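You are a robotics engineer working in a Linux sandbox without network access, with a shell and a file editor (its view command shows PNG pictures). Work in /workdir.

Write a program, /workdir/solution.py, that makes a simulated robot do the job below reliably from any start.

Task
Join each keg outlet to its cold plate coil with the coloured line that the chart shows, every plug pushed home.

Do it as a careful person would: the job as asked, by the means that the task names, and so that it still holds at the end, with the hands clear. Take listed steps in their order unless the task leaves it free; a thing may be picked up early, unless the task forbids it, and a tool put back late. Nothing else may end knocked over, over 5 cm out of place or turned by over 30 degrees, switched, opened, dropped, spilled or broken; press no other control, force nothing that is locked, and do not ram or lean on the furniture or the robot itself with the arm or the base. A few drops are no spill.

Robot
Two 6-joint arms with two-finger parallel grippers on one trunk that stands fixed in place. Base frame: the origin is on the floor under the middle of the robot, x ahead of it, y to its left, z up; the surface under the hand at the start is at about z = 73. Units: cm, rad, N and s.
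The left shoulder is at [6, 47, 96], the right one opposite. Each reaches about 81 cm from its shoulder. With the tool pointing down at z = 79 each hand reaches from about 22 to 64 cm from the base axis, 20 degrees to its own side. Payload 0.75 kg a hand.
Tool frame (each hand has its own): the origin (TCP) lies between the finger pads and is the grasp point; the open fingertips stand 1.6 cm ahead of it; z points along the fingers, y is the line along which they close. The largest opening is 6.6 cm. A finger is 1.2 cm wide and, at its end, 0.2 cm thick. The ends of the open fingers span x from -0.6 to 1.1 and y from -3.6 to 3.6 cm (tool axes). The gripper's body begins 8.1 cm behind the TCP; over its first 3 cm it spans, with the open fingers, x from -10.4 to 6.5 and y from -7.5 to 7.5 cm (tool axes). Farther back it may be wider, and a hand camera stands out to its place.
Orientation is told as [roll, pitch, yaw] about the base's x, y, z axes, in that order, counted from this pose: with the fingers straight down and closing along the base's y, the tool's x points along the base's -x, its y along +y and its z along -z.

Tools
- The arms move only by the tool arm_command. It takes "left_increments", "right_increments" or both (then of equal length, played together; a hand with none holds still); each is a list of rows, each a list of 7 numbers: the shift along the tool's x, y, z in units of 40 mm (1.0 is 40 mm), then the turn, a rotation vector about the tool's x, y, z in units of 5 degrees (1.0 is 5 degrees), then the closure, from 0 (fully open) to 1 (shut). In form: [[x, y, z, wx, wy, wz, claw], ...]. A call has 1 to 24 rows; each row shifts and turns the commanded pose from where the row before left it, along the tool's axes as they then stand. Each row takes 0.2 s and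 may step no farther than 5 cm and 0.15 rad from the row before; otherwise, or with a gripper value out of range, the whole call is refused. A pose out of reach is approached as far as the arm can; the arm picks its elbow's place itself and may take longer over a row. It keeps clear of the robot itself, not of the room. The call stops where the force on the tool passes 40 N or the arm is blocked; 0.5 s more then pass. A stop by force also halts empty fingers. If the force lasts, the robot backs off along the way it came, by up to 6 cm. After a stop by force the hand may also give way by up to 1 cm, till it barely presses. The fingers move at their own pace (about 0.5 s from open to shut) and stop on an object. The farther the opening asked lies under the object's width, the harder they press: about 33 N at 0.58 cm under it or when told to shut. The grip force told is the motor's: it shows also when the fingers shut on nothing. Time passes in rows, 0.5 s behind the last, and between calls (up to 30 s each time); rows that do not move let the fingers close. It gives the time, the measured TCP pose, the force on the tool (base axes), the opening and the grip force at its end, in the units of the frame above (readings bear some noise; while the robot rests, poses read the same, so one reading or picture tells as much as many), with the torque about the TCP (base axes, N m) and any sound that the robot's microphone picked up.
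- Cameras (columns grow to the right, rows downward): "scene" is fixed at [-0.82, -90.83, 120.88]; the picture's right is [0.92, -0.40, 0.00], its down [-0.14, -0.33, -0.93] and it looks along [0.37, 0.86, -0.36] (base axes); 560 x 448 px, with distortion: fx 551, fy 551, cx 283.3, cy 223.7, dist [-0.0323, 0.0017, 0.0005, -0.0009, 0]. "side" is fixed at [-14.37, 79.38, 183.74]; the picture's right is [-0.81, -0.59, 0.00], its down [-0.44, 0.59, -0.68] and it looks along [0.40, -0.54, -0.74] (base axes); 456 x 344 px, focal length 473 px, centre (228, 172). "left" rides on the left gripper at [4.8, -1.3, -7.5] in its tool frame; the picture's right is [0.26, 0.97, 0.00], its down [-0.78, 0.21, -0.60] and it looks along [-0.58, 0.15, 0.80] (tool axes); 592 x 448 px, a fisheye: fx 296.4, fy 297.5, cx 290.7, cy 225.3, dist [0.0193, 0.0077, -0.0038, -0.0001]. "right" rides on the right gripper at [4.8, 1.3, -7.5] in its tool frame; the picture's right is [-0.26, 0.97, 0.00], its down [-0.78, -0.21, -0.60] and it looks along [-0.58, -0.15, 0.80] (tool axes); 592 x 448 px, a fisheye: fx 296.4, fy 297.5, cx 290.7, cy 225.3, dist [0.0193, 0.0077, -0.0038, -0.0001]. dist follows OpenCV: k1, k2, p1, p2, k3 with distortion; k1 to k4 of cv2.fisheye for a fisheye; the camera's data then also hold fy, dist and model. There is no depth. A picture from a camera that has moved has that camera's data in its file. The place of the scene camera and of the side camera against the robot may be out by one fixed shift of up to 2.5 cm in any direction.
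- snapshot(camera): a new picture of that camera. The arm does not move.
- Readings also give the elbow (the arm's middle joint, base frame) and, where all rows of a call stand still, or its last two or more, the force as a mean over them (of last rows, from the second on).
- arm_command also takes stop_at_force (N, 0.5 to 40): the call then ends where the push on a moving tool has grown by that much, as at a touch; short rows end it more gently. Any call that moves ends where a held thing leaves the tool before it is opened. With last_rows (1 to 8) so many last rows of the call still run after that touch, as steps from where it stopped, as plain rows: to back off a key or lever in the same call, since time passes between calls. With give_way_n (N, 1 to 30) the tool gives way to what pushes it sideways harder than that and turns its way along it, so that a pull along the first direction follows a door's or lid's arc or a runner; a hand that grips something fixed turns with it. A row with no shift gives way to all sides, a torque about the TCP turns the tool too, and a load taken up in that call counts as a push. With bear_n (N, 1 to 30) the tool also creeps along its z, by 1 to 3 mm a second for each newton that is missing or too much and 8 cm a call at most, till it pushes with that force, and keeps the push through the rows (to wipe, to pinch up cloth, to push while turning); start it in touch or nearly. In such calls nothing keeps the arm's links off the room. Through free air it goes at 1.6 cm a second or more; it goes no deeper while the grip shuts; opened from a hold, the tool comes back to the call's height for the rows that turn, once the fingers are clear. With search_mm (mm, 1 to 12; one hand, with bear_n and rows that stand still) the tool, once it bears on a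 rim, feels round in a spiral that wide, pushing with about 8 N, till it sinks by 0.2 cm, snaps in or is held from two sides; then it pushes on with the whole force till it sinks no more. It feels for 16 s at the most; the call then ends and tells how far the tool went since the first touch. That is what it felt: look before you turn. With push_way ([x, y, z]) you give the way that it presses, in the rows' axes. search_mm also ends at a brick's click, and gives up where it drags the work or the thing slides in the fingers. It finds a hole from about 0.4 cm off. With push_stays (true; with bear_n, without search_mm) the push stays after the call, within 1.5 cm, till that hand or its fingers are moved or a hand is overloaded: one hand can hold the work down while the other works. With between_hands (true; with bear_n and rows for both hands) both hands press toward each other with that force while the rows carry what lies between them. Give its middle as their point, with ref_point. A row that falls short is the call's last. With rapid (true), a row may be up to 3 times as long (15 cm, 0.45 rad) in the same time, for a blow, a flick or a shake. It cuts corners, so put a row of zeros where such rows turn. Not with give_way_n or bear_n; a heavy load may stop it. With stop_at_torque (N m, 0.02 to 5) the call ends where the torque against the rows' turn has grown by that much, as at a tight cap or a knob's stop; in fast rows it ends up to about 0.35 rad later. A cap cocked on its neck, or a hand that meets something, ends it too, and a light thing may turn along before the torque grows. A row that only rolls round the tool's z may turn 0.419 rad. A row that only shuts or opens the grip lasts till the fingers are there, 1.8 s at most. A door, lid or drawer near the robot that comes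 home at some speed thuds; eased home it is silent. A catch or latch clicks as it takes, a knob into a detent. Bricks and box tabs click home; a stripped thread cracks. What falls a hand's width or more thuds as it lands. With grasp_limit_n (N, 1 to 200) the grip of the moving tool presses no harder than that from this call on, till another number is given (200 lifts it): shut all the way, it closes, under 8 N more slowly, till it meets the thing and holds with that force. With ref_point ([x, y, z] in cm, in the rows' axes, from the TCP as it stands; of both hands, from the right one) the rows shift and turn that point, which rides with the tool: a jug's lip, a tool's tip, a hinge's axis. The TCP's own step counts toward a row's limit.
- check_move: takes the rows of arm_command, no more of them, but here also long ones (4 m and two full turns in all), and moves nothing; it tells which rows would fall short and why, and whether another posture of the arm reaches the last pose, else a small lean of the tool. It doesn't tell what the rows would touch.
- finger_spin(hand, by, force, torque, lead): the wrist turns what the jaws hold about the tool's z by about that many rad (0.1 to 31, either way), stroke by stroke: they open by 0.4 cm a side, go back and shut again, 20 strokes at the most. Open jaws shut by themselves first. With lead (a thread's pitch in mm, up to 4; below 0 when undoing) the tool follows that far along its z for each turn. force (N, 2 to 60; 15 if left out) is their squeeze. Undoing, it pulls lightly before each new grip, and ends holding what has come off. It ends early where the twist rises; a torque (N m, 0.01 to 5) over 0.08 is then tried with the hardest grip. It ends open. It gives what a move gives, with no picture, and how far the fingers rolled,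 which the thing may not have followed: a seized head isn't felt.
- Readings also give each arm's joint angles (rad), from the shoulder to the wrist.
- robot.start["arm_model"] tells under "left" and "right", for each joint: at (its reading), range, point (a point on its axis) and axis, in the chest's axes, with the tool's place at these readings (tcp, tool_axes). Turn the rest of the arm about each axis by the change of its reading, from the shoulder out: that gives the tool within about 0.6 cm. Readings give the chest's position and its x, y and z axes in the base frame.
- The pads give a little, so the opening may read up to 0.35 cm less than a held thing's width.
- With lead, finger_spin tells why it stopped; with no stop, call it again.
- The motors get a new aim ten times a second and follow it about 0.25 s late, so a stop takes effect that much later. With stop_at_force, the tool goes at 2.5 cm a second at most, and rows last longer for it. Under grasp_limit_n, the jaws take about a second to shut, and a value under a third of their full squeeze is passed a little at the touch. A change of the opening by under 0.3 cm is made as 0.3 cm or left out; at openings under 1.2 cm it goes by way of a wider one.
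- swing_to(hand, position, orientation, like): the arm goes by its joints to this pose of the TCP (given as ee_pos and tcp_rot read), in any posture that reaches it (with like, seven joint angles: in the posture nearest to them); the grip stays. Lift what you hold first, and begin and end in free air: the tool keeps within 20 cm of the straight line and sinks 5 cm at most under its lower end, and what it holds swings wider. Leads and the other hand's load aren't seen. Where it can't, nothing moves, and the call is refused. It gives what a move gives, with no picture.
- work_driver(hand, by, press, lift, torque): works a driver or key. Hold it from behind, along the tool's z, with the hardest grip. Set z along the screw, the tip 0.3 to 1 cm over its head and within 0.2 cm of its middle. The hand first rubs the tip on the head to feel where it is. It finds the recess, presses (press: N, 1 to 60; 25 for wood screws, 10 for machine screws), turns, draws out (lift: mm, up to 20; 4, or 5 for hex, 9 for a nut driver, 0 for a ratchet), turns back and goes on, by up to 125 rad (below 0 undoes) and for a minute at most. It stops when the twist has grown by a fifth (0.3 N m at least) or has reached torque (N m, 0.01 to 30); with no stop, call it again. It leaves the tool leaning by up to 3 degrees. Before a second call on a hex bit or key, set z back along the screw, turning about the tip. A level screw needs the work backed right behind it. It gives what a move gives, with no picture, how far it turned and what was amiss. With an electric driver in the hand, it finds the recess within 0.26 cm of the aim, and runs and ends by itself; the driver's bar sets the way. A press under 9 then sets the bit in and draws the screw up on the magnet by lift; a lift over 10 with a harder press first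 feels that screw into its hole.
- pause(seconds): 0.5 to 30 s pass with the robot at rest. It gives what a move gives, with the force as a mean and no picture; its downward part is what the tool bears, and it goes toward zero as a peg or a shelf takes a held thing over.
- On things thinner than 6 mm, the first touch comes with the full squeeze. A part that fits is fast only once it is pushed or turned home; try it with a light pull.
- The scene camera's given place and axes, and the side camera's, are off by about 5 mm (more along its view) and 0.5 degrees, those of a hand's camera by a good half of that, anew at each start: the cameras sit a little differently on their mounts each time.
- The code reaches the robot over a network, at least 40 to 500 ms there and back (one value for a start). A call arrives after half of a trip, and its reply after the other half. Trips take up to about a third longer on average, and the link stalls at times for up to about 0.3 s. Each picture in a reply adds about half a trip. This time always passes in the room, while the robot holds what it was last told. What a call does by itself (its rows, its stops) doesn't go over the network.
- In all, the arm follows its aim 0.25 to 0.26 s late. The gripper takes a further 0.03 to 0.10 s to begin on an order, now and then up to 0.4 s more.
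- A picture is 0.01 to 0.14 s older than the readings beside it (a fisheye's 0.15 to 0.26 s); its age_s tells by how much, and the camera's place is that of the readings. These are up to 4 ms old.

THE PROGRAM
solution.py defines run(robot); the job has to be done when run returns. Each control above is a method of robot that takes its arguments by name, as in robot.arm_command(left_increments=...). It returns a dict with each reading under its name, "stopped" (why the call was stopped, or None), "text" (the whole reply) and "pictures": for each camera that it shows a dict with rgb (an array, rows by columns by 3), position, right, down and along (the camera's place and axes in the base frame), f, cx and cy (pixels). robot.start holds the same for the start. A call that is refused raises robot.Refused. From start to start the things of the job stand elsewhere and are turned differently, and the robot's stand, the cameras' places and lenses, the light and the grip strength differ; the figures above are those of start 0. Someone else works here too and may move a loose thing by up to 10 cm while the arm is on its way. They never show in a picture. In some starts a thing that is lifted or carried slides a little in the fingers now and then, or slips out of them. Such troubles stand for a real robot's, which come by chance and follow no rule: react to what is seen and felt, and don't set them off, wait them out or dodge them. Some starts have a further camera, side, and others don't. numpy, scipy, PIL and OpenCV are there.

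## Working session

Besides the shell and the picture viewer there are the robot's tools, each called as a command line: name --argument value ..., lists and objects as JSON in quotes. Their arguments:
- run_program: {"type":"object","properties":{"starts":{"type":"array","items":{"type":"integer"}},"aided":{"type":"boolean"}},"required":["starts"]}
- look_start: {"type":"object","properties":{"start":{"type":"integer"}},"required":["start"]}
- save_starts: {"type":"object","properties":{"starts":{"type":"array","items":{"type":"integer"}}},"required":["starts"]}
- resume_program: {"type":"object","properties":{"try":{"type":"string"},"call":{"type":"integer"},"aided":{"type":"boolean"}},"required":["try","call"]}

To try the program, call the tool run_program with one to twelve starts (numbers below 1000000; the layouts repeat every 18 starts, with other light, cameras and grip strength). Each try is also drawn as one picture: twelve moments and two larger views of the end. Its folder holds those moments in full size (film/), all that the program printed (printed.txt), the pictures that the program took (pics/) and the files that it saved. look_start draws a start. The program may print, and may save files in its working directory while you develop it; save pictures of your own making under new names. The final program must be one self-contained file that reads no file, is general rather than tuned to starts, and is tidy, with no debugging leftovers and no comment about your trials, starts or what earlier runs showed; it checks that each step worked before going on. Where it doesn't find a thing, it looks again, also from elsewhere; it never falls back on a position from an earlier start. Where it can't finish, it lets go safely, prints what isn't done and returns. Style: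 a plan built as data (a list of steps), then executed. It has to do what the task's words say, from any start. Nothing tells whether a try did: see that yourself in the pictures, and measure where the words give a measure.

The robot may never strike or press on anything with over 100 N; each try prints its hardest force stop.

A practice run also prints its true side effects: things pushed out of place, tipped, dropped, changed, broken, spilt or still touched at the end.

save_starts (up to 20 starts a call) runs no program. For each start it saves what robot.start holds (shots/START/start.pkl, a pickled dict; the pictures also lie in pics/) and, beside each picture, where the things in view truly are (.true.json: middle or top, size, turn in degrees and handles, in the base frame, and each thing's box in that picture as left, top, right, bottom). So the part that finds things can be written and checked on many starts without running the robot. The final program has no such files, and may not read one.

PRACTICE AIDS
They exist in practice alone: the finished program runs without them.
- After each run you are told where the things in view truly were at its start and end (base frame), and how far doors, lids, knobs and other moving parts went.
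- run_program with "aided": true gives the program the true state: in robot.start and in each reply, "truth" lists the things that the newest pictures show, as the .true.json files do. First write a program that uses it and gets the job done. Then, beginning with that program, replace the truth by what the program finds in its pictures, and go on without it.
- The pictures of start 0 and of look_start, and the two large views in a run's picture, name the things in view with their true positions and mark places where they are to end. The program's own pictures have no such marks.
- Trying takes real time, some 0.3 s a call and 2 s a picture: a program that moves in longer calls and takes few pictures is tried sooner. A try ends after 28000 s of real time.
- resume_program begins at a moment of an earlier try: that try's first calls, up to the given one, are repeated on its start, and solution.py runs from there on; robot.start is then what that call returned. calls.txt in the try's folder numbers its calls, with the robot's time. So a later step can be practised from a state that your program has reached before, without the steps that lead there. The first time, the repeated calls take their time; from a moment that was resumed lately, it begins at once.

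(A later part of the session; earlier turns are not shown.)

```bash
cd /workdir && ls && wc -l src/*.py && cat src/a_core.py
```

```text
__pycache__
bench.pkl
bench.py
build.sh
cam.py
cov.py
dev.py
ins.py
lg.py
lib0.py
mk.py
mont.py
pics
ref13.pkl
replay.py
runs
sh.py
shots
solution.py
src
start0
t10.py
t11.py
t12.py
t13.py
t14.py
t15.py
t2.py
t3.py
t4.py
t5.py
t6.py
t7.py
t8.py
t9.py
t_col.py
t_fing.py
t_plug.py
t_ring.py
v
  367 src/a_core.py
  381 src/b_vision.py
  110 src/c_chart.py
   80 src/d_grasp.py
  559 src/e_job.py
 1497 total
"""Join each keg outlet to its cold plate coil with the line that the chart shows.

The hand cameras find the sockets, read the chart and calibrate the arms. The chart
becomes a list of steps, one for each plug. A step takes the plug from the table, lines
it up with its socket by sight and pushes it straight in until it snaps home.
Units are cm, N and rad; attitudes are written in degrees.
"""
from collections import namedtuple
from dataclasses import dataclass, field
from functools import cached_property
from itertools import product

import cv2
import numpy as np
from scipy.optimize import least_squares, linear_sum_assignment
from scipy.spatial.transform import Rotation

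SIDE = {"left": 1, "right": -1}
AHEAD, LEFT, UP = np.eye(3)
TOOL_DOWN = np.diag([-1.0, 1.0, -1.0])
TABLE_Z = 73.0
FULL_OPENING = 6.6
BODY_MARGIN = 26.0  # a wrist just above the table has to stay about this far ahead of the base
JOINTS = [0, 1, 3, 4, 5, 6]
JOINT_STIFFNESS = 100.0 * np.array([67, 230, 250, 70, 140, 10])  # N cm / rad
# A finger in the tool's frame, from its root to its tip: z, least and greatest x, inner and outer side.
FINGER = np.array([[-8.1, -3.4, 2.8, 0.6, 4.2], [-5.5, -2.7, 2.6, 0.5, 3.4], [-4.5, -2.4, 2.3, 0.45, 3.0],
                   [-3.8, -2.2, 1.8, 0.4, 2.2], [1.6, -0.6, 0.6, 0.0, 0.3]])


class Trouble(Exception):
    """A step did not work; the text says why."""


# ---------------------------------------------------------------- geometry

Pose = namedtuple("Pose", "p R")


def unit(v):
    v = np.asarray(v, float)
    return v / np.maximum(np.linalg.norm(v, axis=-1, keepdims=True), 1e-12)


def length(v):
    return np.linalg.norm(v, axis=-1)


def soften(errors, tolerance):
    """Errors as a least-squares fit should count them, so that stray ones pull little."""
    return np.sign(errors) * tolerance * np.sqrt(np.log1p((errors / tolerance) ** 2))


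def turn(vector):
    return cv2.Rodrigues(np.asarray(vector, float))[0]


def turn_vector(matrix):
    return Rotation.from_matrix(matrix).as_rotvec()


def attitude(yaw, pitch=0.0, roll=0.0):
    """Tool axes: leant forward by pitch, rolled about the heading, then turned to it."""
    yaw, pitch, roll = np.radians([yaw, pitch, roll])
    return turn(yaw * UP) @ turn(roll * AHEAD) @ turn(pitch * LEFT) @ TOOL_DOWN


def bearing(v):
    return float(np.degrees(np.arctan2(v[1], v[0])))


def level(yaw):
    return np.array([np.cos(np.radians(yaw)), np.sin(np.radians(yaw)), 0.0])


def shifted(pose, by):
    return Pose(pose.p + by, pose.R)


def wrist_of(pose):
    return pose.p - 9 * pose.R[:, 2]


def between(a, b, stride=3.0, swing=0.12):
    """Evenly spaced poses from a to b, whose heading never passes through straight back."""
    yaws = np.array([np.arctan2(-x.R[0, 1], x.R[1, 1]) for x in (a, b)])
    first, last = (turn(-yaw * UP) @ x.R for yaw, x in zip(yaws, (a, b)))
    tilt = turn_vector(last @ first.T)
    angle = abs(yaws[1] - yaws[0]) + length(tilt)
    count = int(np.ceil(max(length(b.p - a.p) / stride, angle / swing, 1)))
    return [Pose(a.p + t * (b.p - a.p), turn(np.interp(t, (0, 1), yaws) * UP) @ turn(t * tilt) @ first)
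            for t in np.linspace(0, 1, count + 1)]


# ---------------------------------------------------------------- arms

class Chain:
    """An arm's kinematics, as its motors read them."""

    def __init__(self, model, chest):
        self.rest = np.array(model["at"], float)[JOINTS]
        self.limits = np.array(model["range"], float)[JOINTS]
        self.points = np.array(model["point"], float)[JOINTS] + chest
        self.axes = unit(np.array(model["axis"], float)[JOINTS])
        self.tool = Pose(np.array(model["tcp"], float) + chest,
                         Rotation.from_matrix(np.array(model["tool_axes"], float).T).as_matrix())

    def forward(self, angles):
        """The joints' points and axes, and the tool's pose."""
        R, t, points, axes = np.eye(3), np.zeros(3), [], []
        for point, axis, change in zip(self.points, self.axes, angles - self.rest):
            points.append(R @ point + t)
            axes.append(R @ axis)
            step = turn(axes[-1] * change)
            R, t = step @ R, step @ (t - points[-1]) + points[-1]
        return np.array(points), np.array(axes), Pose(R @ self.tool.p + t, R @ self.tool.R)

    def jacobian(self, angles, at):
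        points, axes, _ = self.forward(angles)
        return np.vstack([np.cross(axes, at - points).T, axes.T])

    def inverse(self, pose):
        """Joint angles for a pose, or None if it is out of reach."""
        angles = self.rest.copy()
        for goal in between(self.tool, pose, 15.0, 0.6)[1:] + [pose] * 6:
            tool = self.forward(angles)[2]
            miss = np.r_[(goal.p - tool.p) / 30, turn_vector(goal.R @ tool.R.T)]
            J = self.jacobian(angles, tool.p) / np.array([30, 30, 30, 1, 1, 1])[:, None]
            angles = angles + np.clip(np.linalg.solve(J.T @ J + 1e-3 * np.eye(6), J.T @ miss), -0.7, 0.7)
        return angles if length(miss) < 0.02 and self.room(angles).min() > 0 else None

    def room(self, angles):
        return np.minimum(angles - self.limits[:, 0], self.limits[:, 1] - angles)


class Arm:
    """One arm. Poses are true ones: the readings, corrected by the calibrated joint offsets."""

    def __init__(self, robot, hand, sounds):
        self.robot, self.hand, self.side, self.sounds = robot, hand, SIDE[hand], sounds
        self.chain = Chain(robot.start["arm_model"][hand], np.array(robot.start["chest position"], float))
        self.offsets = np.zeros(6)
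        self.mount_error = np.zeros(6)
        self.mounts = []
        self.opening = FULL_OPENING
        self.note(robot.start)

    def note(self, reply):
        def value(name):
            return np.array(reply[f"{self.hand}_{name}"], float)

        self.reading = Pose(value("ee_pos"), Rotation.from_euler("xyz", value("tcp_rot")).as_matrix() @ TOOL_DOWN)
        self.angles = value("joint angles")[JOINTS]
        self.width = float(value("grip_width"))
        self.force = value("mean force" if f"{self.hand}_mean force" in reply else "contact_force")
        self.stopped = reply.get("stopped")
        self.listen(reply)

    def listen(self, reply):
        self.sounds += [line for line in (reply.get("text") or "").splitlines() if line.startswith("heard")]

    def error(self, joints):
        """The rigid motion that takes read poses to true ones, for joints placed like these."""
        R, t = np.eye(3), np.zeros(3)
        for point, axis, offset in zip(joints[0][::-1], joints[1][::-1], self.offsets[::-1]):
            step = turn(axis * offset)
            R, t = step @ R, step @ (t - point) + point
        return R, t

    def true(self, reading, joints):
        R, t = self.error(joints)
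        return Pose(R @ reading.p + t, R @ reading.R)

    @property
    def pose(self):
        return self.true(self.reading, self.chain.forward(self.angles))

    def as_read(self, pose, angles):
        R, t = self.error(self.chain.forward(angles))
        return Pose(R.T @ (pose.p - t), R.T @ pose.R)

    def posture(self, pose):
        """The joint readings at which the tool truly has this pose, or None."""
        angles = self.chain.inverse(pose)
        return None if angles is None else self.chain.inverse(self.as_read(pose, angles - self.offsets))

    def reaches(self, pose, elbow=0.35):
        """Whether the pose is reached with the elbow and wrist still bent and no joint near its stop."""
        angles = self.posture(pose)
        return angles is not None and self.chain.room(angles).min() > 0.07 and angles[2] > elbow and angles[4] > 0.2

    def rows(self, path):
        claw = float(np.clip(1 - self.opening / FULL_OPENING, 0, 1))
        return [[*map(float, a.R.T @ (b.p - a.p) / 4), *map(float, np.degrees(turn_vector(a.R.T @ b.R)) / 5), claw]
                for a, b in zip(path, path[1:])]

    def clears_body(self, pose):
        """Ask the robot whether the hand can come down to a pose without meeting the robot's own body."""
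        if wrist_of(pose)[0] > BODY_MARGIN + 4:
            return True
        low = self.as_read(shifted(pose, -0.5 * (UP + AHEAD)), self.posture(pose))
        rows = self.rows(between(self.reading, shifted(low, 12 * UP), 10.0, 0.4) + [low])
        reply = self.robot.check_move(**{f"{self.hand}_increments": rows})
        self.listen(reply)
        return f" {len(rows)} (" not in reply["text"]

    def play(self, path, rest=0, **options):
        """Step along a path of read poses, then rest for some rows; True if nothing stopped it."""
        rows = self.rows(path + path[-1:] * rest)
        for first in range(0, len(rows), 24):
            self.note(self.robot.arm_command(**{f"{self.hand}_increments": rows[first:first + 24]}, **options))
            if self.stopped:
                return False
        return True

    def move(self, *poses, stride=3.0, rest=0, **options):
        """Go through the poses in straight lines, counted from where the tool has really got to."""
        path = [self.reading]
        for pose in poses:
            angles = self.posture(pose)
            if angles is None:
                raise Trouble(f"{np.round(pose.p)} is out of the {self.hand} arm's reach")
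            path += between(path[-1], self.as_read(pose, angles), stride)[1:]
        return self.play(path, rest, **options)

    def grip(self, opening):
        self.opening = opening
        self.play([self.reading], rest=3)

    def press(self, forces, at, travel=0.0):
        """Have the held tool press harder at a point by each of these forces in turn.

        The joints are springs, so the aim has to go aslant for the force to be straight."""
        levers = self.chain.jacobian(self.angles, at)[:3].T
        motion = self.chain.jacobian(self.angles, self.reading.p)
        path = [self.reading]
        for force in forces:
            step = motion @ (levers @ force / JOINT_STIFFNESS)
            path += between(path[-1], Pose(path[-1].p + step[:3] + travel, turn(step[3:]) @ path[-1].R), 0.5, 0.03)[1:]
        return self.play(path, rest=2)

    def look(self):
        reply = self.robot.snapshot(camera=self.hand)
        self.listen(reply)
        return View(self, reply["pictures"][self.hand])


# ---------------------------------------------------------------- pictures

class View:
    """A picture from a hand's fisheye camera, placed by the arm's present calibration."""

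    def __init__(self, arm, picture):
        self.arm, self.rgb = arm, np.asarray(picture["rgb"])
        self.focal = np.array([picture["f"], picture.get("fy", picture["f"])], float)
        self.middle = np.array([picture["cx"], picture["cy"]], float)
        self.warp = np.array(picture["dist"], float)[:4]
        self.reading, self.joints, self.width = arm.reading, arm.chain.forward(arm.angles), arm.width
        axes = Rotation.from_matrix(np.array([picture[k] for k in ("right", "down", "along")], float).T).as_matrix()
        arm.mounts.append(Pose(self.reading.R.T @ (picture["position"] - self.reading.p), self.reading.R.T @ axes))
        self.mount = Pose(np.mean([m.p for m in arm.mounts], 0),
                          Rotation.from_matrix([m.R for m in arm.mounts]).mean().as_matrix())
        self.place()

    def place(self):
        self.tool = self.arm.true(self.reading, self.joints)
        self.eye = self.tool.p + self.tool.R @ (self.mount.p + self.arm.mount_error[:3])
        self.axes = self.tool.R @ turn(self.arm.mount_error[3:]) @ self.mount.R

    def stretch(self, angle):
        return np.polyval(np.r_[self.warp[::-1], 1], angle ** 2)

    def project(self, points):
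        seen = (np.asarray(points, float) - self.eye) @ self.axes
        off = np.maximum(np.hypot(seen[..., 0], seen[..., 1]), 1e-9)
        angle = np.arctan2(off, seen[..., 2])
        return seen[..., :2] * (angle * self.stretch(angle) / off)[..., None] * self.focal + self.middle

    def ray(self, pixels):
        flat = (np.asarray(pixels, float) - self.middle) / self.focal
        angle = far = np.maximum(length(flat), 1e-9)
        for _ in range(6):
            angle = far / self.stretch(angle)
        seen = np.concatenate([flat * (np.sin(angle) / far)[..., None], np.cos(angle)[..., None]], -1)
        return seen @ self.axes.T

    def onto(self, pixels, point, normal):
        """Where the pixels' rays meet a plane."""
        rays = self.ray(pixels)
        return self.eye + rays * ((point - self.eye) @ normal / (rays @ normal))[..., None]

    def sample(self, image, points, outside=None):
        """The image's values where these points appear."""
        return read_pixels(image, self.project(points), outside)

    def shows(self, points, margin=0.15):
        """Whether the points lie in the picture with no finger before them."""
        pixels = self.project(points)
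        size = np.array(self.rgb.shape[1::-1])
        free = ((pixels > 2) & (pixels < size - 3)).all(-1) & (length(pixels - self.middle) < 1.07 * self.focal[0])
        eye, ends = (self.eye - self.tool.p) @ self.tool.R, (points - self.tool.p) @ self.tool.R
        for z in np.arange(FINGER[-1, 0], -7.0, -0.35):
            share = (z - eye[2]) / np.maximum(ends[..., 2] - eye[2], 1e-6)
            x, y = (eye[k] + share * (ends[..., k] - eye[k]) for k in (0, 1))
            front, back, inner, outer = finger_section(z) + margin * np.array([-1, 1, -1, 1])
            out = np.abs(y) - self.width / 2
            free &= ~((share < 1) & (x > front) & (x < back) & (out > inner) & (out < outer))
        return free

    @cached_property
    def table_colour(self):
        spots = grid(np.arange(24, 50, 0.5), np.arange(-50, 50, 0.5), TABLE_Z)
        seen = self.shows(spots, 0.5)
        return np.median(self.sample(self.rgb, spots)[seen] if seen.any() else self.rgb.reshape(-1, 3), 0)

    @cached_property
    def masks(self):
        """Where each line's colour and the plugs' grey show, judged against the table's colour."""
        red, green, blue = np.moveaxis(np.log((blur(self.rgb, 0.7) + 8) / (self.table_colour + 8)), -1, 0)
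        warm, cool, light = red - green, blue - green, (red + green + blue) / 3
        neutral = (cool < 0.55) & (warm > -0.45)
        masks = {"green": (warm < -0.5) & (cool < 0.25),
                 "blue": (cool > 0.55) & (warm < -0.33),
                 "yellow": (cool < -0.27) & (warm < 0.04) & (warm > -0.45) & (green > -0.35),
                 "orange": (warm - cool > 0.42) & (warm >= 0.04) & (red > -0.3),
                 "black": neutral & (light < -0.35) & (cool > 0.04) & (warm < 0.02),
                 "grey": neutral & (light >= -0.35) & (cool > 0.13) & (warm < -0.08)}
        return {name: blur(mask, 0.7) for name, mask in masks.items()}

    @cached_property
    def contrast(self):
        """Two colour differences and the brightness, in which outlines are sought."""
        soft = blur(self.rgb, 0.7)
        return np.dstack([soft[..., 0] - soft[..., 1], soft[..., 2] - soft[..., 1], 0.6 * soft.mean(2)])

    @cached_property
    def brightness(self):
        return np.log(self.rgb.astype(np.float32).mean(2) + 12)


def finger_section(z):
    return np.array([np.interp(z, FINGER[:, 0], column) for column in FINGER.T[1:]])


def grid(xs, ys, z):
    x, y = np.meshgrid(xs, ys, indexing="ij")
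    return np.stack([x, y, np.full(x.shape, z)], -1)


def read_pixels(image, pixels, outside=None):
    shape = pixels.shape[:-1]
    maps = np.clip(pixels, -9e3, 9e3).astype(np.float32).reshape(-1, shape[-1], 2)
    border = cv2.BORDER_REPLICATE if outside is None else cv2.BORDER_CONSTANT
    values = cv2.remap(image, maps[..., 0], maps[..., 1], cv2.INTER_LINEAR, borderMode=border, borderValue=outside or 0)
    return values.reshape(shape + image.shape[2:])


def blur(image, sigma):
    return cv2.GaussianBlur(image.astype(np.float32), (0, 0), sigma)


def peaks(score, spacing, least):
    """Rows and columns of the local maxima, best first."""
    found = np.argwhere((score == cv2.dilate(score, np.ones((spacing, spacing)))) & (score > least))
    return found[np.argsort(-score[tuple(found.T)])]
```

```bash
cd /workdir && cat src/b_vision.py
```

```text
# ---------------------------------------------------------------- sockets

RING_RADIUS = 1.03


@dataclass(eq=False)
class Box:
    """A row of five sockets in an upright face; yaw is the way that the plugs go in."""
    middle: np.ndarray
    yaw: float
    pitch: float

    @property
    def inward(self):
        return level(self.yaw)

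    @property
    def across(self):
        return level(self.yaw + 90)

    @property
    def sockets(self):
        """From left to right."""
        return self.middle + self.pitch * np.arange(2, -3, -1)[:, None] * self.across

    def face(self, centre, half_width, half_height, step):
        """Points on the face round a centre, laid out as an upright picture."""
        right, down = (np.arange(-round(half / step), round(half / step) + 1) * step for half in (half_width, half_height))
        return centre - right[None, :, None] * self.across - down[:, None, None] * UP

    @property
    def half_size(self):
        return np.array([8, 2 * self.pitch + 4.2, 4.7])

    def local(self, points):
        return (points - self.middle) @ np.array([self.inward, self.across, UP]).T - self.half_size * AHEAD

    def distance(self, points):
        """How far the points lie outside the housing."""
        gaps = np.abs(self.local(points)) - self.half_size
        return length(np.maximum(gaps, 0)) + np.minimum(gaps.max(-1), 0)

    def hides(self, eye, points):
        """Whether the housing lies between the eye and the points."""
        start, way = self.local(eye), self.local(points) - self.local(eye) + 1e-9
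        shares = np.array([(sign * self.half_size - start) / way for sign in (-1, 1)])
        return np.maximum(shares.min(0).max(-1), 0) < np.minimum(shares.max(0).min(-1), 1)


def ring_pattern(radius):
    """A socket's look (a dark hole, a bright rim, a dark ring) and each pixel's distance in radii."""
    steps = np.arange(-int(1.3 * radius), int(1.3 * radius) + 1) / radius
    off = np.hypot(*np.meshgrid(steps, steps))
    return blur(((off > 0.42) & (off < 0.63)) | (off > 1), 0.09 * radius), off


def find_rings(view, face, radii, least, surround=2.0):
    """Places on a grid of face points that look like sockets, with their scores."""
    picture, step = view.sample(view.brightness, face), length(face[0, 1] - face[0, 0])
    score = np.zeros_like(picture)
    for radius in radii:
        pattern, off = ring_pattern(radius / step)
        match = cv2.matchTemplate(picture, pattern, cv2.TM_CCOEFF_NORMED, mask=(off < surround).astype(np.float32))
        rim = len(pattern) // 2
        inner = score[rim:-rim, rim:-rim]
        np.maximum(inner, np.where(np.abs(match) <= 1, match, 0), out=inner)
    rings = []
    for i, j in peaks(score, 15, least)[:30]:
        place = face[i, j].copy()
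        for low, high in (((i - 1, j), (i + 1, j)), ((i, j - 1), (i, j + 1))):
            bend = 2 * score[i, j] - score[low] - score[high]
            place += (face[high] - face[i, j]) * (score[high] - score[low]) / (2 * bend + 1e-9)
        rings.append((place, float(score[i, j])))
    return [ring for ring in rings if view.shows(ring[0], -0.3)]


def find_mouth(view, box, expected):
    """The mouth of an empty socket from close by, where a finger may cover some of its ring; or None."""
    rings = find_rings(view, box.face(expected, 2.4, 2.4, 0.04), [RING_RADIUS], 0.58, 1.13)
    return rings[0][0] if rings else None


def find_rows(view, box):
    """Every row of five evenly spaced sockets near a box's plane, each from left to right."""
    rings = find_rings(view, box.face(box.middle, 32, 9, 0.1), RING_RADIUS * np.arange(0.7, 1.45, 0.1), 0.6)
    places, scores = np.array([r[0] for r in rings]), np.array([r[1] for r in rings])
    rows = []
    for first, last in product(places, repeat=2):
        span = (first - last) @ box.across
        if 14 < span < 28 and abs(first[2] - last[2]) < 0.25 * span:
            gaps = length(np.linspace(first, last, 5)[:, None] - places)
            if gaps.min(1).max() < 0.035 * span and scores[gaps.argmin(1)].mean() > 0.72:
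                rows.append(places[gaps.argmin(1)])
    return rows


# ---------------------------------------------------------------- plugs

COLOURS = ("green", "orange", "black", "yellow", "blue")
PLUG_RADIUS, CORD_RADIUS = 0.8, 0.3
# Collar, body and pin: where each begins along the plug and its radius there, then its end likewise.
PLUG_PARTS = np.array([[-2.7, 0.40, -1.9, 0.48], [-1.9, 0.785, 1.1, 0.785], [1.1, 0.29, 2.7, 0.29]])
BODY_BEVEL = 0.035
PLUG_TIP = PLUG_PARTS[2, 2]
PIN_LENGTH = PLUG_TIP - PLUG_PARTS[2, 0]


@dataclass(eq=False)
class Plug:
    colour: str
    centre: np.ndarray
    axis: np.ndarray
    score: float = 0.0
    view: View = field(default=None, repr=False)

    def at(self, along):
        return self.centre + along * self.axis


def plug_likeness(view, masks, colour, centres, axes):
    """How well plugs of this colour, so placed, would explain the picture (0 to 1)."""
    sideways = unit(np.cross(axes, view.eye - centres))
    facing = np.cross(sideways, axes)

    def cover(name, alongs, acrosses, height=0.0):
        along, across = (v.reshape(-1, 1) for v in np.meshgrid(alongs, acrosses))
        points = (centres + height * facing)[:, None] + along * axes[:, None] + across * sideways[:, None]
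        return view.sample(masks[name], points, 0).mean(1)

    body = cover(colour, (-1.4, -0.9, -0.4, 0.1, 0.7), (-0.5, 0, 0.5), 0.3)
    flanks = 1 - cover(colour, (-1.4, -0.4, 0.6), (-1.2, 1.2))
    front = 1 - cover(colour, (2.3, 2.9), (-0.6, 0.6)) / 2 - cover(colour, (3.3, 3.8), (0,)) / 2
    collar = cover("grey", (-2.4, -2.2), (-0.15, 0.15), 0.4)
    cord = cover(colour, (-3.2, -3.6), (-0.1, 0.1), 0.2)
    return body * flanks * front * (0.4 + 0.6 * collar) * (0.5 + 0.5 * cord)


def plug_outline(eye, centre, axis):
    """Points on the edges that a plug shows to the eye, and the edges' directions."""
    height = (eye - centre) @ axis
    toward = eye - centre - height * axis
    far, toward = length(toward), unit(toward)
    edges = []
    for part, (start, start_r, end, end_r) in enumerate(PLUG_PARTS):
        slope = (end_r - start_r) / (end - start)
        flank = np.arccos(np.clip((start_r + slope * (height - start)) / far, -1, 1))
        for share, sign in product(np.linspace(0, 1, (6, 14, 7)[part])[1:-1], (-1, 1)):
            edges.append((start + share * (end - start), start_r + share * (end_r - start_r), sign * flank, False))
        for along, radius, outward in ((start, start_r, -1), (end, end_r, 1)):
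            on_body = part != 1 and PLUG_PARTS[1, 0] <= along <= PLUG_PARTS[1, 2]
            near_side = on_body or (height - along) * outward < 0
            if part == 1:
                along, radius = along - outward * BODY_BEVEL, radius - BODY_BEVEL
            for share in np.linspace(-0.75, 0.75, (5, 11, 5)[part]):
                edges.append((along, radius, share * flank if near_side else np.pi + share * (np.pi - flank), True))
    along, radius, angle, is_rim = np.array(edges).T[..., None]
    radial = np.cos(angle) * toward + np.sin(angle) * np.cross(axis, toward)
    points = centre + along * axis + radius * radial
    sight = points[:, None] + unit(eye - points)[:, None] * np.arange(0.1, 3.5, 0.1)[:, None] - centre
    depth = sight @ axis
    off = length(sight - depth[..., None] * axis)
    hidden = np.zeros(len(points), bool)
    for start, start_r, end, end_r in [*PLUG_PARTS, (PLUG_PARTS[0, 0] - 1.5, CORD_RADIUS, PLUG_PARTS[0, 0], CORD_RADIUS)]:
        hidden |= ((depth > start) & (depth < end) & (off < np.interp(depth, (start, end), (start_r, end_r)) - 0.06)).any(1)
    return points[~hidden], np.where(is_rim > 0, np.cross(axis, radial), axis)[~hidden]


def nearest_edges(view, pixels, normals, reach):
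    """For each pixel the strongest edge along its normal: how far off it lies and its weight."""
    steps = np.arange(-reach - 1, reach + 1.01, 0.25)
    profile = read_pixels(view.contrast, pixels[:, None] + normals[:, None] * steps[:, None])
    slope, steps = length(profile[:, 4:] - profile[:, :-4]), steps[2:-2]
    crest = np.pad((slope[:, 1:-1] >= slope[:, 2:]) & (slope[:, 1:-1] >= slope[:, :-2]), ((0, 0), (1, 1)))
    best = np.argmax(slope * crest * np.exp(-0.6 * (steps / reach) ** 2), 1)[:, None]
    strength = np.take_along_axis(slope * crest, best, 1)
    top = np.clip(slope - 0.7 * strength, 0, None) * (np.abs(steps - steps[best]) < 1.3)
    return top @ steps / (top.sum(1) + 1e-9), np.clip(strength[:, 0] / 12, 0, 1)


def fit_plug(view, plug, doubt, reaches=(3, 2, 2)):
    """Fit a plug to the edges in the picture; doubt(centre, axis) weighs what is known besides.

    Returns the fitted plug and the share of its outline that lies on an edge."""
    centre, axis = plug.centre, plug.axis
    for reach in reaches:
        points, directions = plug_outline(view.eye, centre, axis)
        seen = view.shows(points, -0.08)
        if seen.sum() < 12:
            return plug, 0.0
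        points, directions = points[seen], directions[seen]
        pixels = view.project(points)
        normals = unit(view.project(points + 0.02 * directions) - pixels) @ [[0, 1], [-1, 0]]
        offsets, weights = nearest_edges(view, pixels, normals, reach)
        sideways = unit(np.cross(axis, UP))
        pivots = np.array([sideways, np.cross(sideways, axis)])

        def misses(x):
            R = turn(x[3:] @ pivots)
            moved = view.project(centre + x[:3] + (points - centre) @ R.T)
            errors = (((moved - pixels) * normals).sum(1) - offsets) * weights
            return np.r_[soften(errors, max(0.5, reach / 4)), doubt(centre + x[:3], R @ axis)]

        fit = least_squares(misses, np.zeros(5), max_nfev=12)
        centre, axis = centre + fit.x[:3], turn(fit.x[3:] @ pivots) @ axis
    agreement = np.mean((np.abs(fit.fun[:len(points)]) < 0.57) & (weights > 0.5))
    return Plug(plug.colour, centre, axis, plug.score, view), float(agreement)


def fit_lying(view, plug, table):
    """Fit a plug that lies flat on the table or, held up by its cord, rests on its nose."""
    far = length(plug.centre - view.eye)

    def doubt(centre, axis):
        lowest = min(centre[2] + along * axis[2] - radius for along, radius in PLUG_PARTS.reshape(-1, 2))
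        return far ** 2 / 100 * np.array([lowest - table, 2.5 * axis[2]])

    guesses = [(plug, (3, 2, 2))]
    if far < 26:
        raised = Plug(plug.colour, plug.centre + 0.4 * unit(view.eye - plug.centre), unit(plug.axis - 0.25 * UP), plug.score)
        guesses += [(plug, (7, 4, 2, 2)), (raised, (7, 4, 2, 2))]
    return max((fit_plug(view, guess, doubt, reaches) for guess, reaches in guesses), key=lambda fit: fit[1])


def in_sight(view, points, boxes):
    """Whether the picture shows these points, near enough and not behind a box."""
    hidden = np.any([box.hides(view.eye, points) for box in boxes], 0)
    return view.shows(points) & (length(points - view.eye) < 58) & ~hidden


def table_masks(view, boxes):
    """The view's colour masks without the boxes, whose shaded faces would pass for black."""
    height, width = view.rgb.shape[:2]
    ends = view.eye + 100 * view.ray(np.moveaxis(np.mgrid[0.5:width:2, 0.5:height:2], 0, -1).swapaxes(0, 1))
    covered = np.any([box.hides(view.eye, ends) for box in boxes], 0)
    return dict(view.masks, black=view.masks["black"] * cv2.resize((~covered).astype(np.float32), (width, height)))


def find_plugs(view, table, boxes, colours=COLOURS):
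    """The plugs that the picture shows lying on the table, best first."""
    height = table + PLUG_RADIUS
    spots = grid(np.arange(12, 70, 0.2), np.arange(-64, 64, 0.2), height)
    seen = cv2.resize(in_sight(view, spots[::3, ::3], boxes).astype(np.uint8), spots.shape[1::-1])
    pixels, masks = view.project(spots), table_masks(view, boxes)
    yaw, along, across = (v.reshape(-1, 1) for v in
                          np.meshgrid(np.radians(np.arange(0, 360, 9)), np.arange(-0.6, 1.3, 0.3), (-0.3, 0, 0.3)))
    axes = np.cos(yaw) * AHEAD + np.sin(yaw) * LEFT
    plugs = []
    for colour in colours:
        plan = read_pixels(masks[colour], pixels, 0)
        blobs = (blur(plan, 3.5) - 0.6 * blur(plan, 10)) * seen * (blur(plan, 12) < 0.55)
        for i, j in peaks(blobs, 11, 0.3)[:20]:
            centres = spots[i, j] + along * axes + across * np.cross(axes, UP)
            scores = plug_likeness(view, masks, colour, centres, axes)
            best = scores.argmax()
            if scores[best] > 0.35:
                plugs.append(Plug(colour, centres[best], axes[best], float(scores[best]), view))
    found = []
    for plug in sorted(plugs, key=lambda p: -p.score):
        if view.shows(np.array([plug.at(-2.3), plug.at(1.1)]), 0.0).all() and not any(same(plug, p, 2.5) for p in found):
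            plug, agreement = fit_lying(view, plug, table)
            plug.score = float(np.sqrt(plug.score * agreement))
            if plug.score > 0.5 and abs(plug.centre[2] - height) < 3 and abs(plug.axis[2]) < 0.55:
                found.append(plug)
    return sorted(found, key=lambda p: -p.score)


def edge_support(view, plug, shifts, turns, width=2.0):
    """How well the plug's outline lies on edges after each shift and turn (0 to 1)."""
    points, directions = plug_outline(view.eye, plug.centre, plug.axis)
    seen = view.shows(points, -0.08)
    points = plug.centre + shifts[:, None] + (points[seen] - plug.centre) @ turns.transpose(0, 2, 1)
    pixels = view.project(points)
    normals = unit(view.project(points + 0.02 * directions[seen] @ turns.transpose(0, 2, 1)) - pixels) @ [[0, 1], [-1, 0]]
    slope = length(np.subtract(*(read_pixels(view.contrast, pixels + way * normals) for way in (width, -width))))
    rims = np.abs(directions[seen] @ plug.axis) < 0.5
    return np.average(np.tanh(slope / 25), 1, 1 + rims)


def find_held(view, plug):
    """A plug between the fingers, where it may have slid or tipped; with the fit's agreement."""
    across = view.tool.R[:, 1]
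    upward = np.cross(plug.axis, across)
    slips = np.array(list(product(np.arange(-1.3, 1.31, 0.1), np.arange(-0.75, 0.76, 0.15), np.arange(-0.48, 0.49, 0.08))))
    shifts = slips[:, :2] @ [plug.axis, upward]
    turns = Rotation.from_rotvec(slips[:, 2:] * across).as_matrix()
    support = edge_support(view, plug, shifts, turns) - 0.03 * length(slips / [1.0, 0.5, 0.3])

    def doubt(centre, axis):
        return [4 * (centre - view.tool.p) @ across, 40 * axis @ across, *(0.5 * (centre - plug.centre)), *(2 * (axis - plug.axis))]

    guesses = [plug] + [Plug(plug.colour, plug.centre + shifts[k], turns[k] @ plug.axis) for k in np.argsort(-support)[:3]]
    return max((fit_plug(view, guess, doubt, (5, 3, 2)) for guess in guesses), key=lambda fit: fit[1])


def find_seated(view, colour, box, expected):
    """How far a plug of this colour stands short of home, or None if none is seen there.

    It is measured from the arc of the socket's ring that shows above the plug."""
    arc = np.radians(np.arange(-100, 101, 8))[:, None]
    radial = np.cos(arc) * UP + np.sin(arc) * box.across
    mouths = box.face(expected, 1.0, 1.0, 0.025).reshape(-1, 1, 3)
    outside, inside = (view.sample(view.brightness, mouths + (RING_RADIUS + way) * radial) for way in (0.09, -0.09))
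    rims = np.tanh((outside - inside) / 0.6).mean(1)
    home = Plug(colour, mouths[rims.argmax(), 0] - PLUG_PARTS[1, 2] * box.inward, box.inward)
    gaps = np.arange(-0.3, PIN_LENGTH, 0.025)
    shifts = -gaps[:, None] * box.inward
    support = edge_support(view, home, shifts, np.tile(np.eye(3), (len(gaps), 1, 1)), 1.2)
    best = support.argmax()
    body = home.at(np.arange(-1.4, 0.8, 0.2)[:, None]) + shifts[best] + 0.5 * unit(view.eye - home.centre)
    colour_share = view.sample(view.masks[colour], body[None], 0).mean()
    find_seated.info = (rims.max(), support[best], colour_share)
    return float(gaps[best]) if rims.max() > 0.35 and support[best] > 0.4 and colour_share > 0.3 else None


def same(a, b, within):
    return a.colour == b.colour and length(a.centre - b.centre) < within


# ---------------------------------------------------------------- calibration

OFFSET_SPREAD = np.radians([1.0, 0.7, 0.7, 3.0, 1.5, 3.0])
MOUNT_SPREAD = np.r_[[0.25] * 3, np.radians([0.3] * 3)]
TABLE_SPREAD = 0.3


def calibrate(arms, boxes, rings, plugs):
    """Adjust the joint offsets, the cameras' mounts and the boxes till all pictures agree.

    rings lists sightings as (view, box, socket number, pixel); plugs holds for each plug
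    its sightings as (view, pixel). Returns the table's height and the typical miss in pixels."""
    views = {sight[0] for sight in rings} | {view for sights in plugs for view, _ in sights}
    unknown = 12 * len(arms) + 1

    def misses(x):
        for arm, own in zip(arms, x[1:unknown].reshape(-1, 2, 6)):
            arm.offsets, arm.mount_error = own[0] * OFFSET_SPREAD, own[1] * MOUNT_SPREAD
        for box, own in zip(boxes, x[unknown:].reshape(-1, 5)):
            box.middle, box.yaw, box.pitch = own[:3].copy(), own[3], own[4]
        for view in views:
            view.place()
        errors = [view.project(box.sockets[number]) - pixel for view, box, number, pixel in rings]
        for sights in plugs:
            places = np.array([view.onto(pixel, (TABLE_Z + x[0] * TABLE_SPREAD + PLUG_RADIUS) * UP, UP)
                               for view, pixel in sights])
            middle = np.average(places, 0, [length(view.eye - places[0]) ** -2 for view, _ in sights])
            errors += [0.6 * (view.project(middle) - pixel) for view, pixel in sights]
        return np.concatenate(errors)

    x = np.concatenate([[0], *(np.r_[arm.offsets / OFFSET_SPREAD, arm.mount_error / MOUNT_SPREAD] for arm in arms),
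                        *(np.r_[box.middle, box.yaw, box.pitch] for box in boxes)])
    for tolerance in (20.0, 2.0):
        x = least_squares(lambda x: np.r_[soften(misses(x) / 0.35, tolerance), x[:unknown]], x, max_nfev=8).x
    return TABLE_Z + x[0] * TABLE_SPREAD, float(np.percentile(np.abs(misses(x)), 75))


def plug_sightings(views, table, boxes):
    """The clear sightings of each plug that several pictures show."""
    groups = []
    for plug in (p for view in views for p in find_plugs(view, table, boxes) if p.score > 0.68):
        group = next((g for g in groups if same(g[0], plug, 9)), None)
        groups.append([plug]) if group is None else group.append(plug)
    return [[(p.view, p.view.project(p.centre)) for p in group] for group in groups if len(group) > 1]


def row_sightings(views, boxes):
    """The rings of each whole row that shows near a box."""
    return [(view, box, number, view.project(place)) for view, box in product(views, boxes)
            for row in find_rows(view, box) if length(row[2] - box.middle) < 10 for number, place in enumerate(row)]


def ring_sightings(views, boxes):
    """The rings that show where the boxes' sockets are expected."""
    sights = []
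    for view, box in product(views, boxes):
        for place, _ in find_rings(view, box.face(box.middle, 2 * box.pitch + 3, 3, 0.07), [RING_RADIUS], 0.78):
            number = length(box.sockets - place).argmin()
            if length(box.sockets[number] - place) < 1.5:
                sights.append((view, box, number, view.project(place)))
    return sights
```

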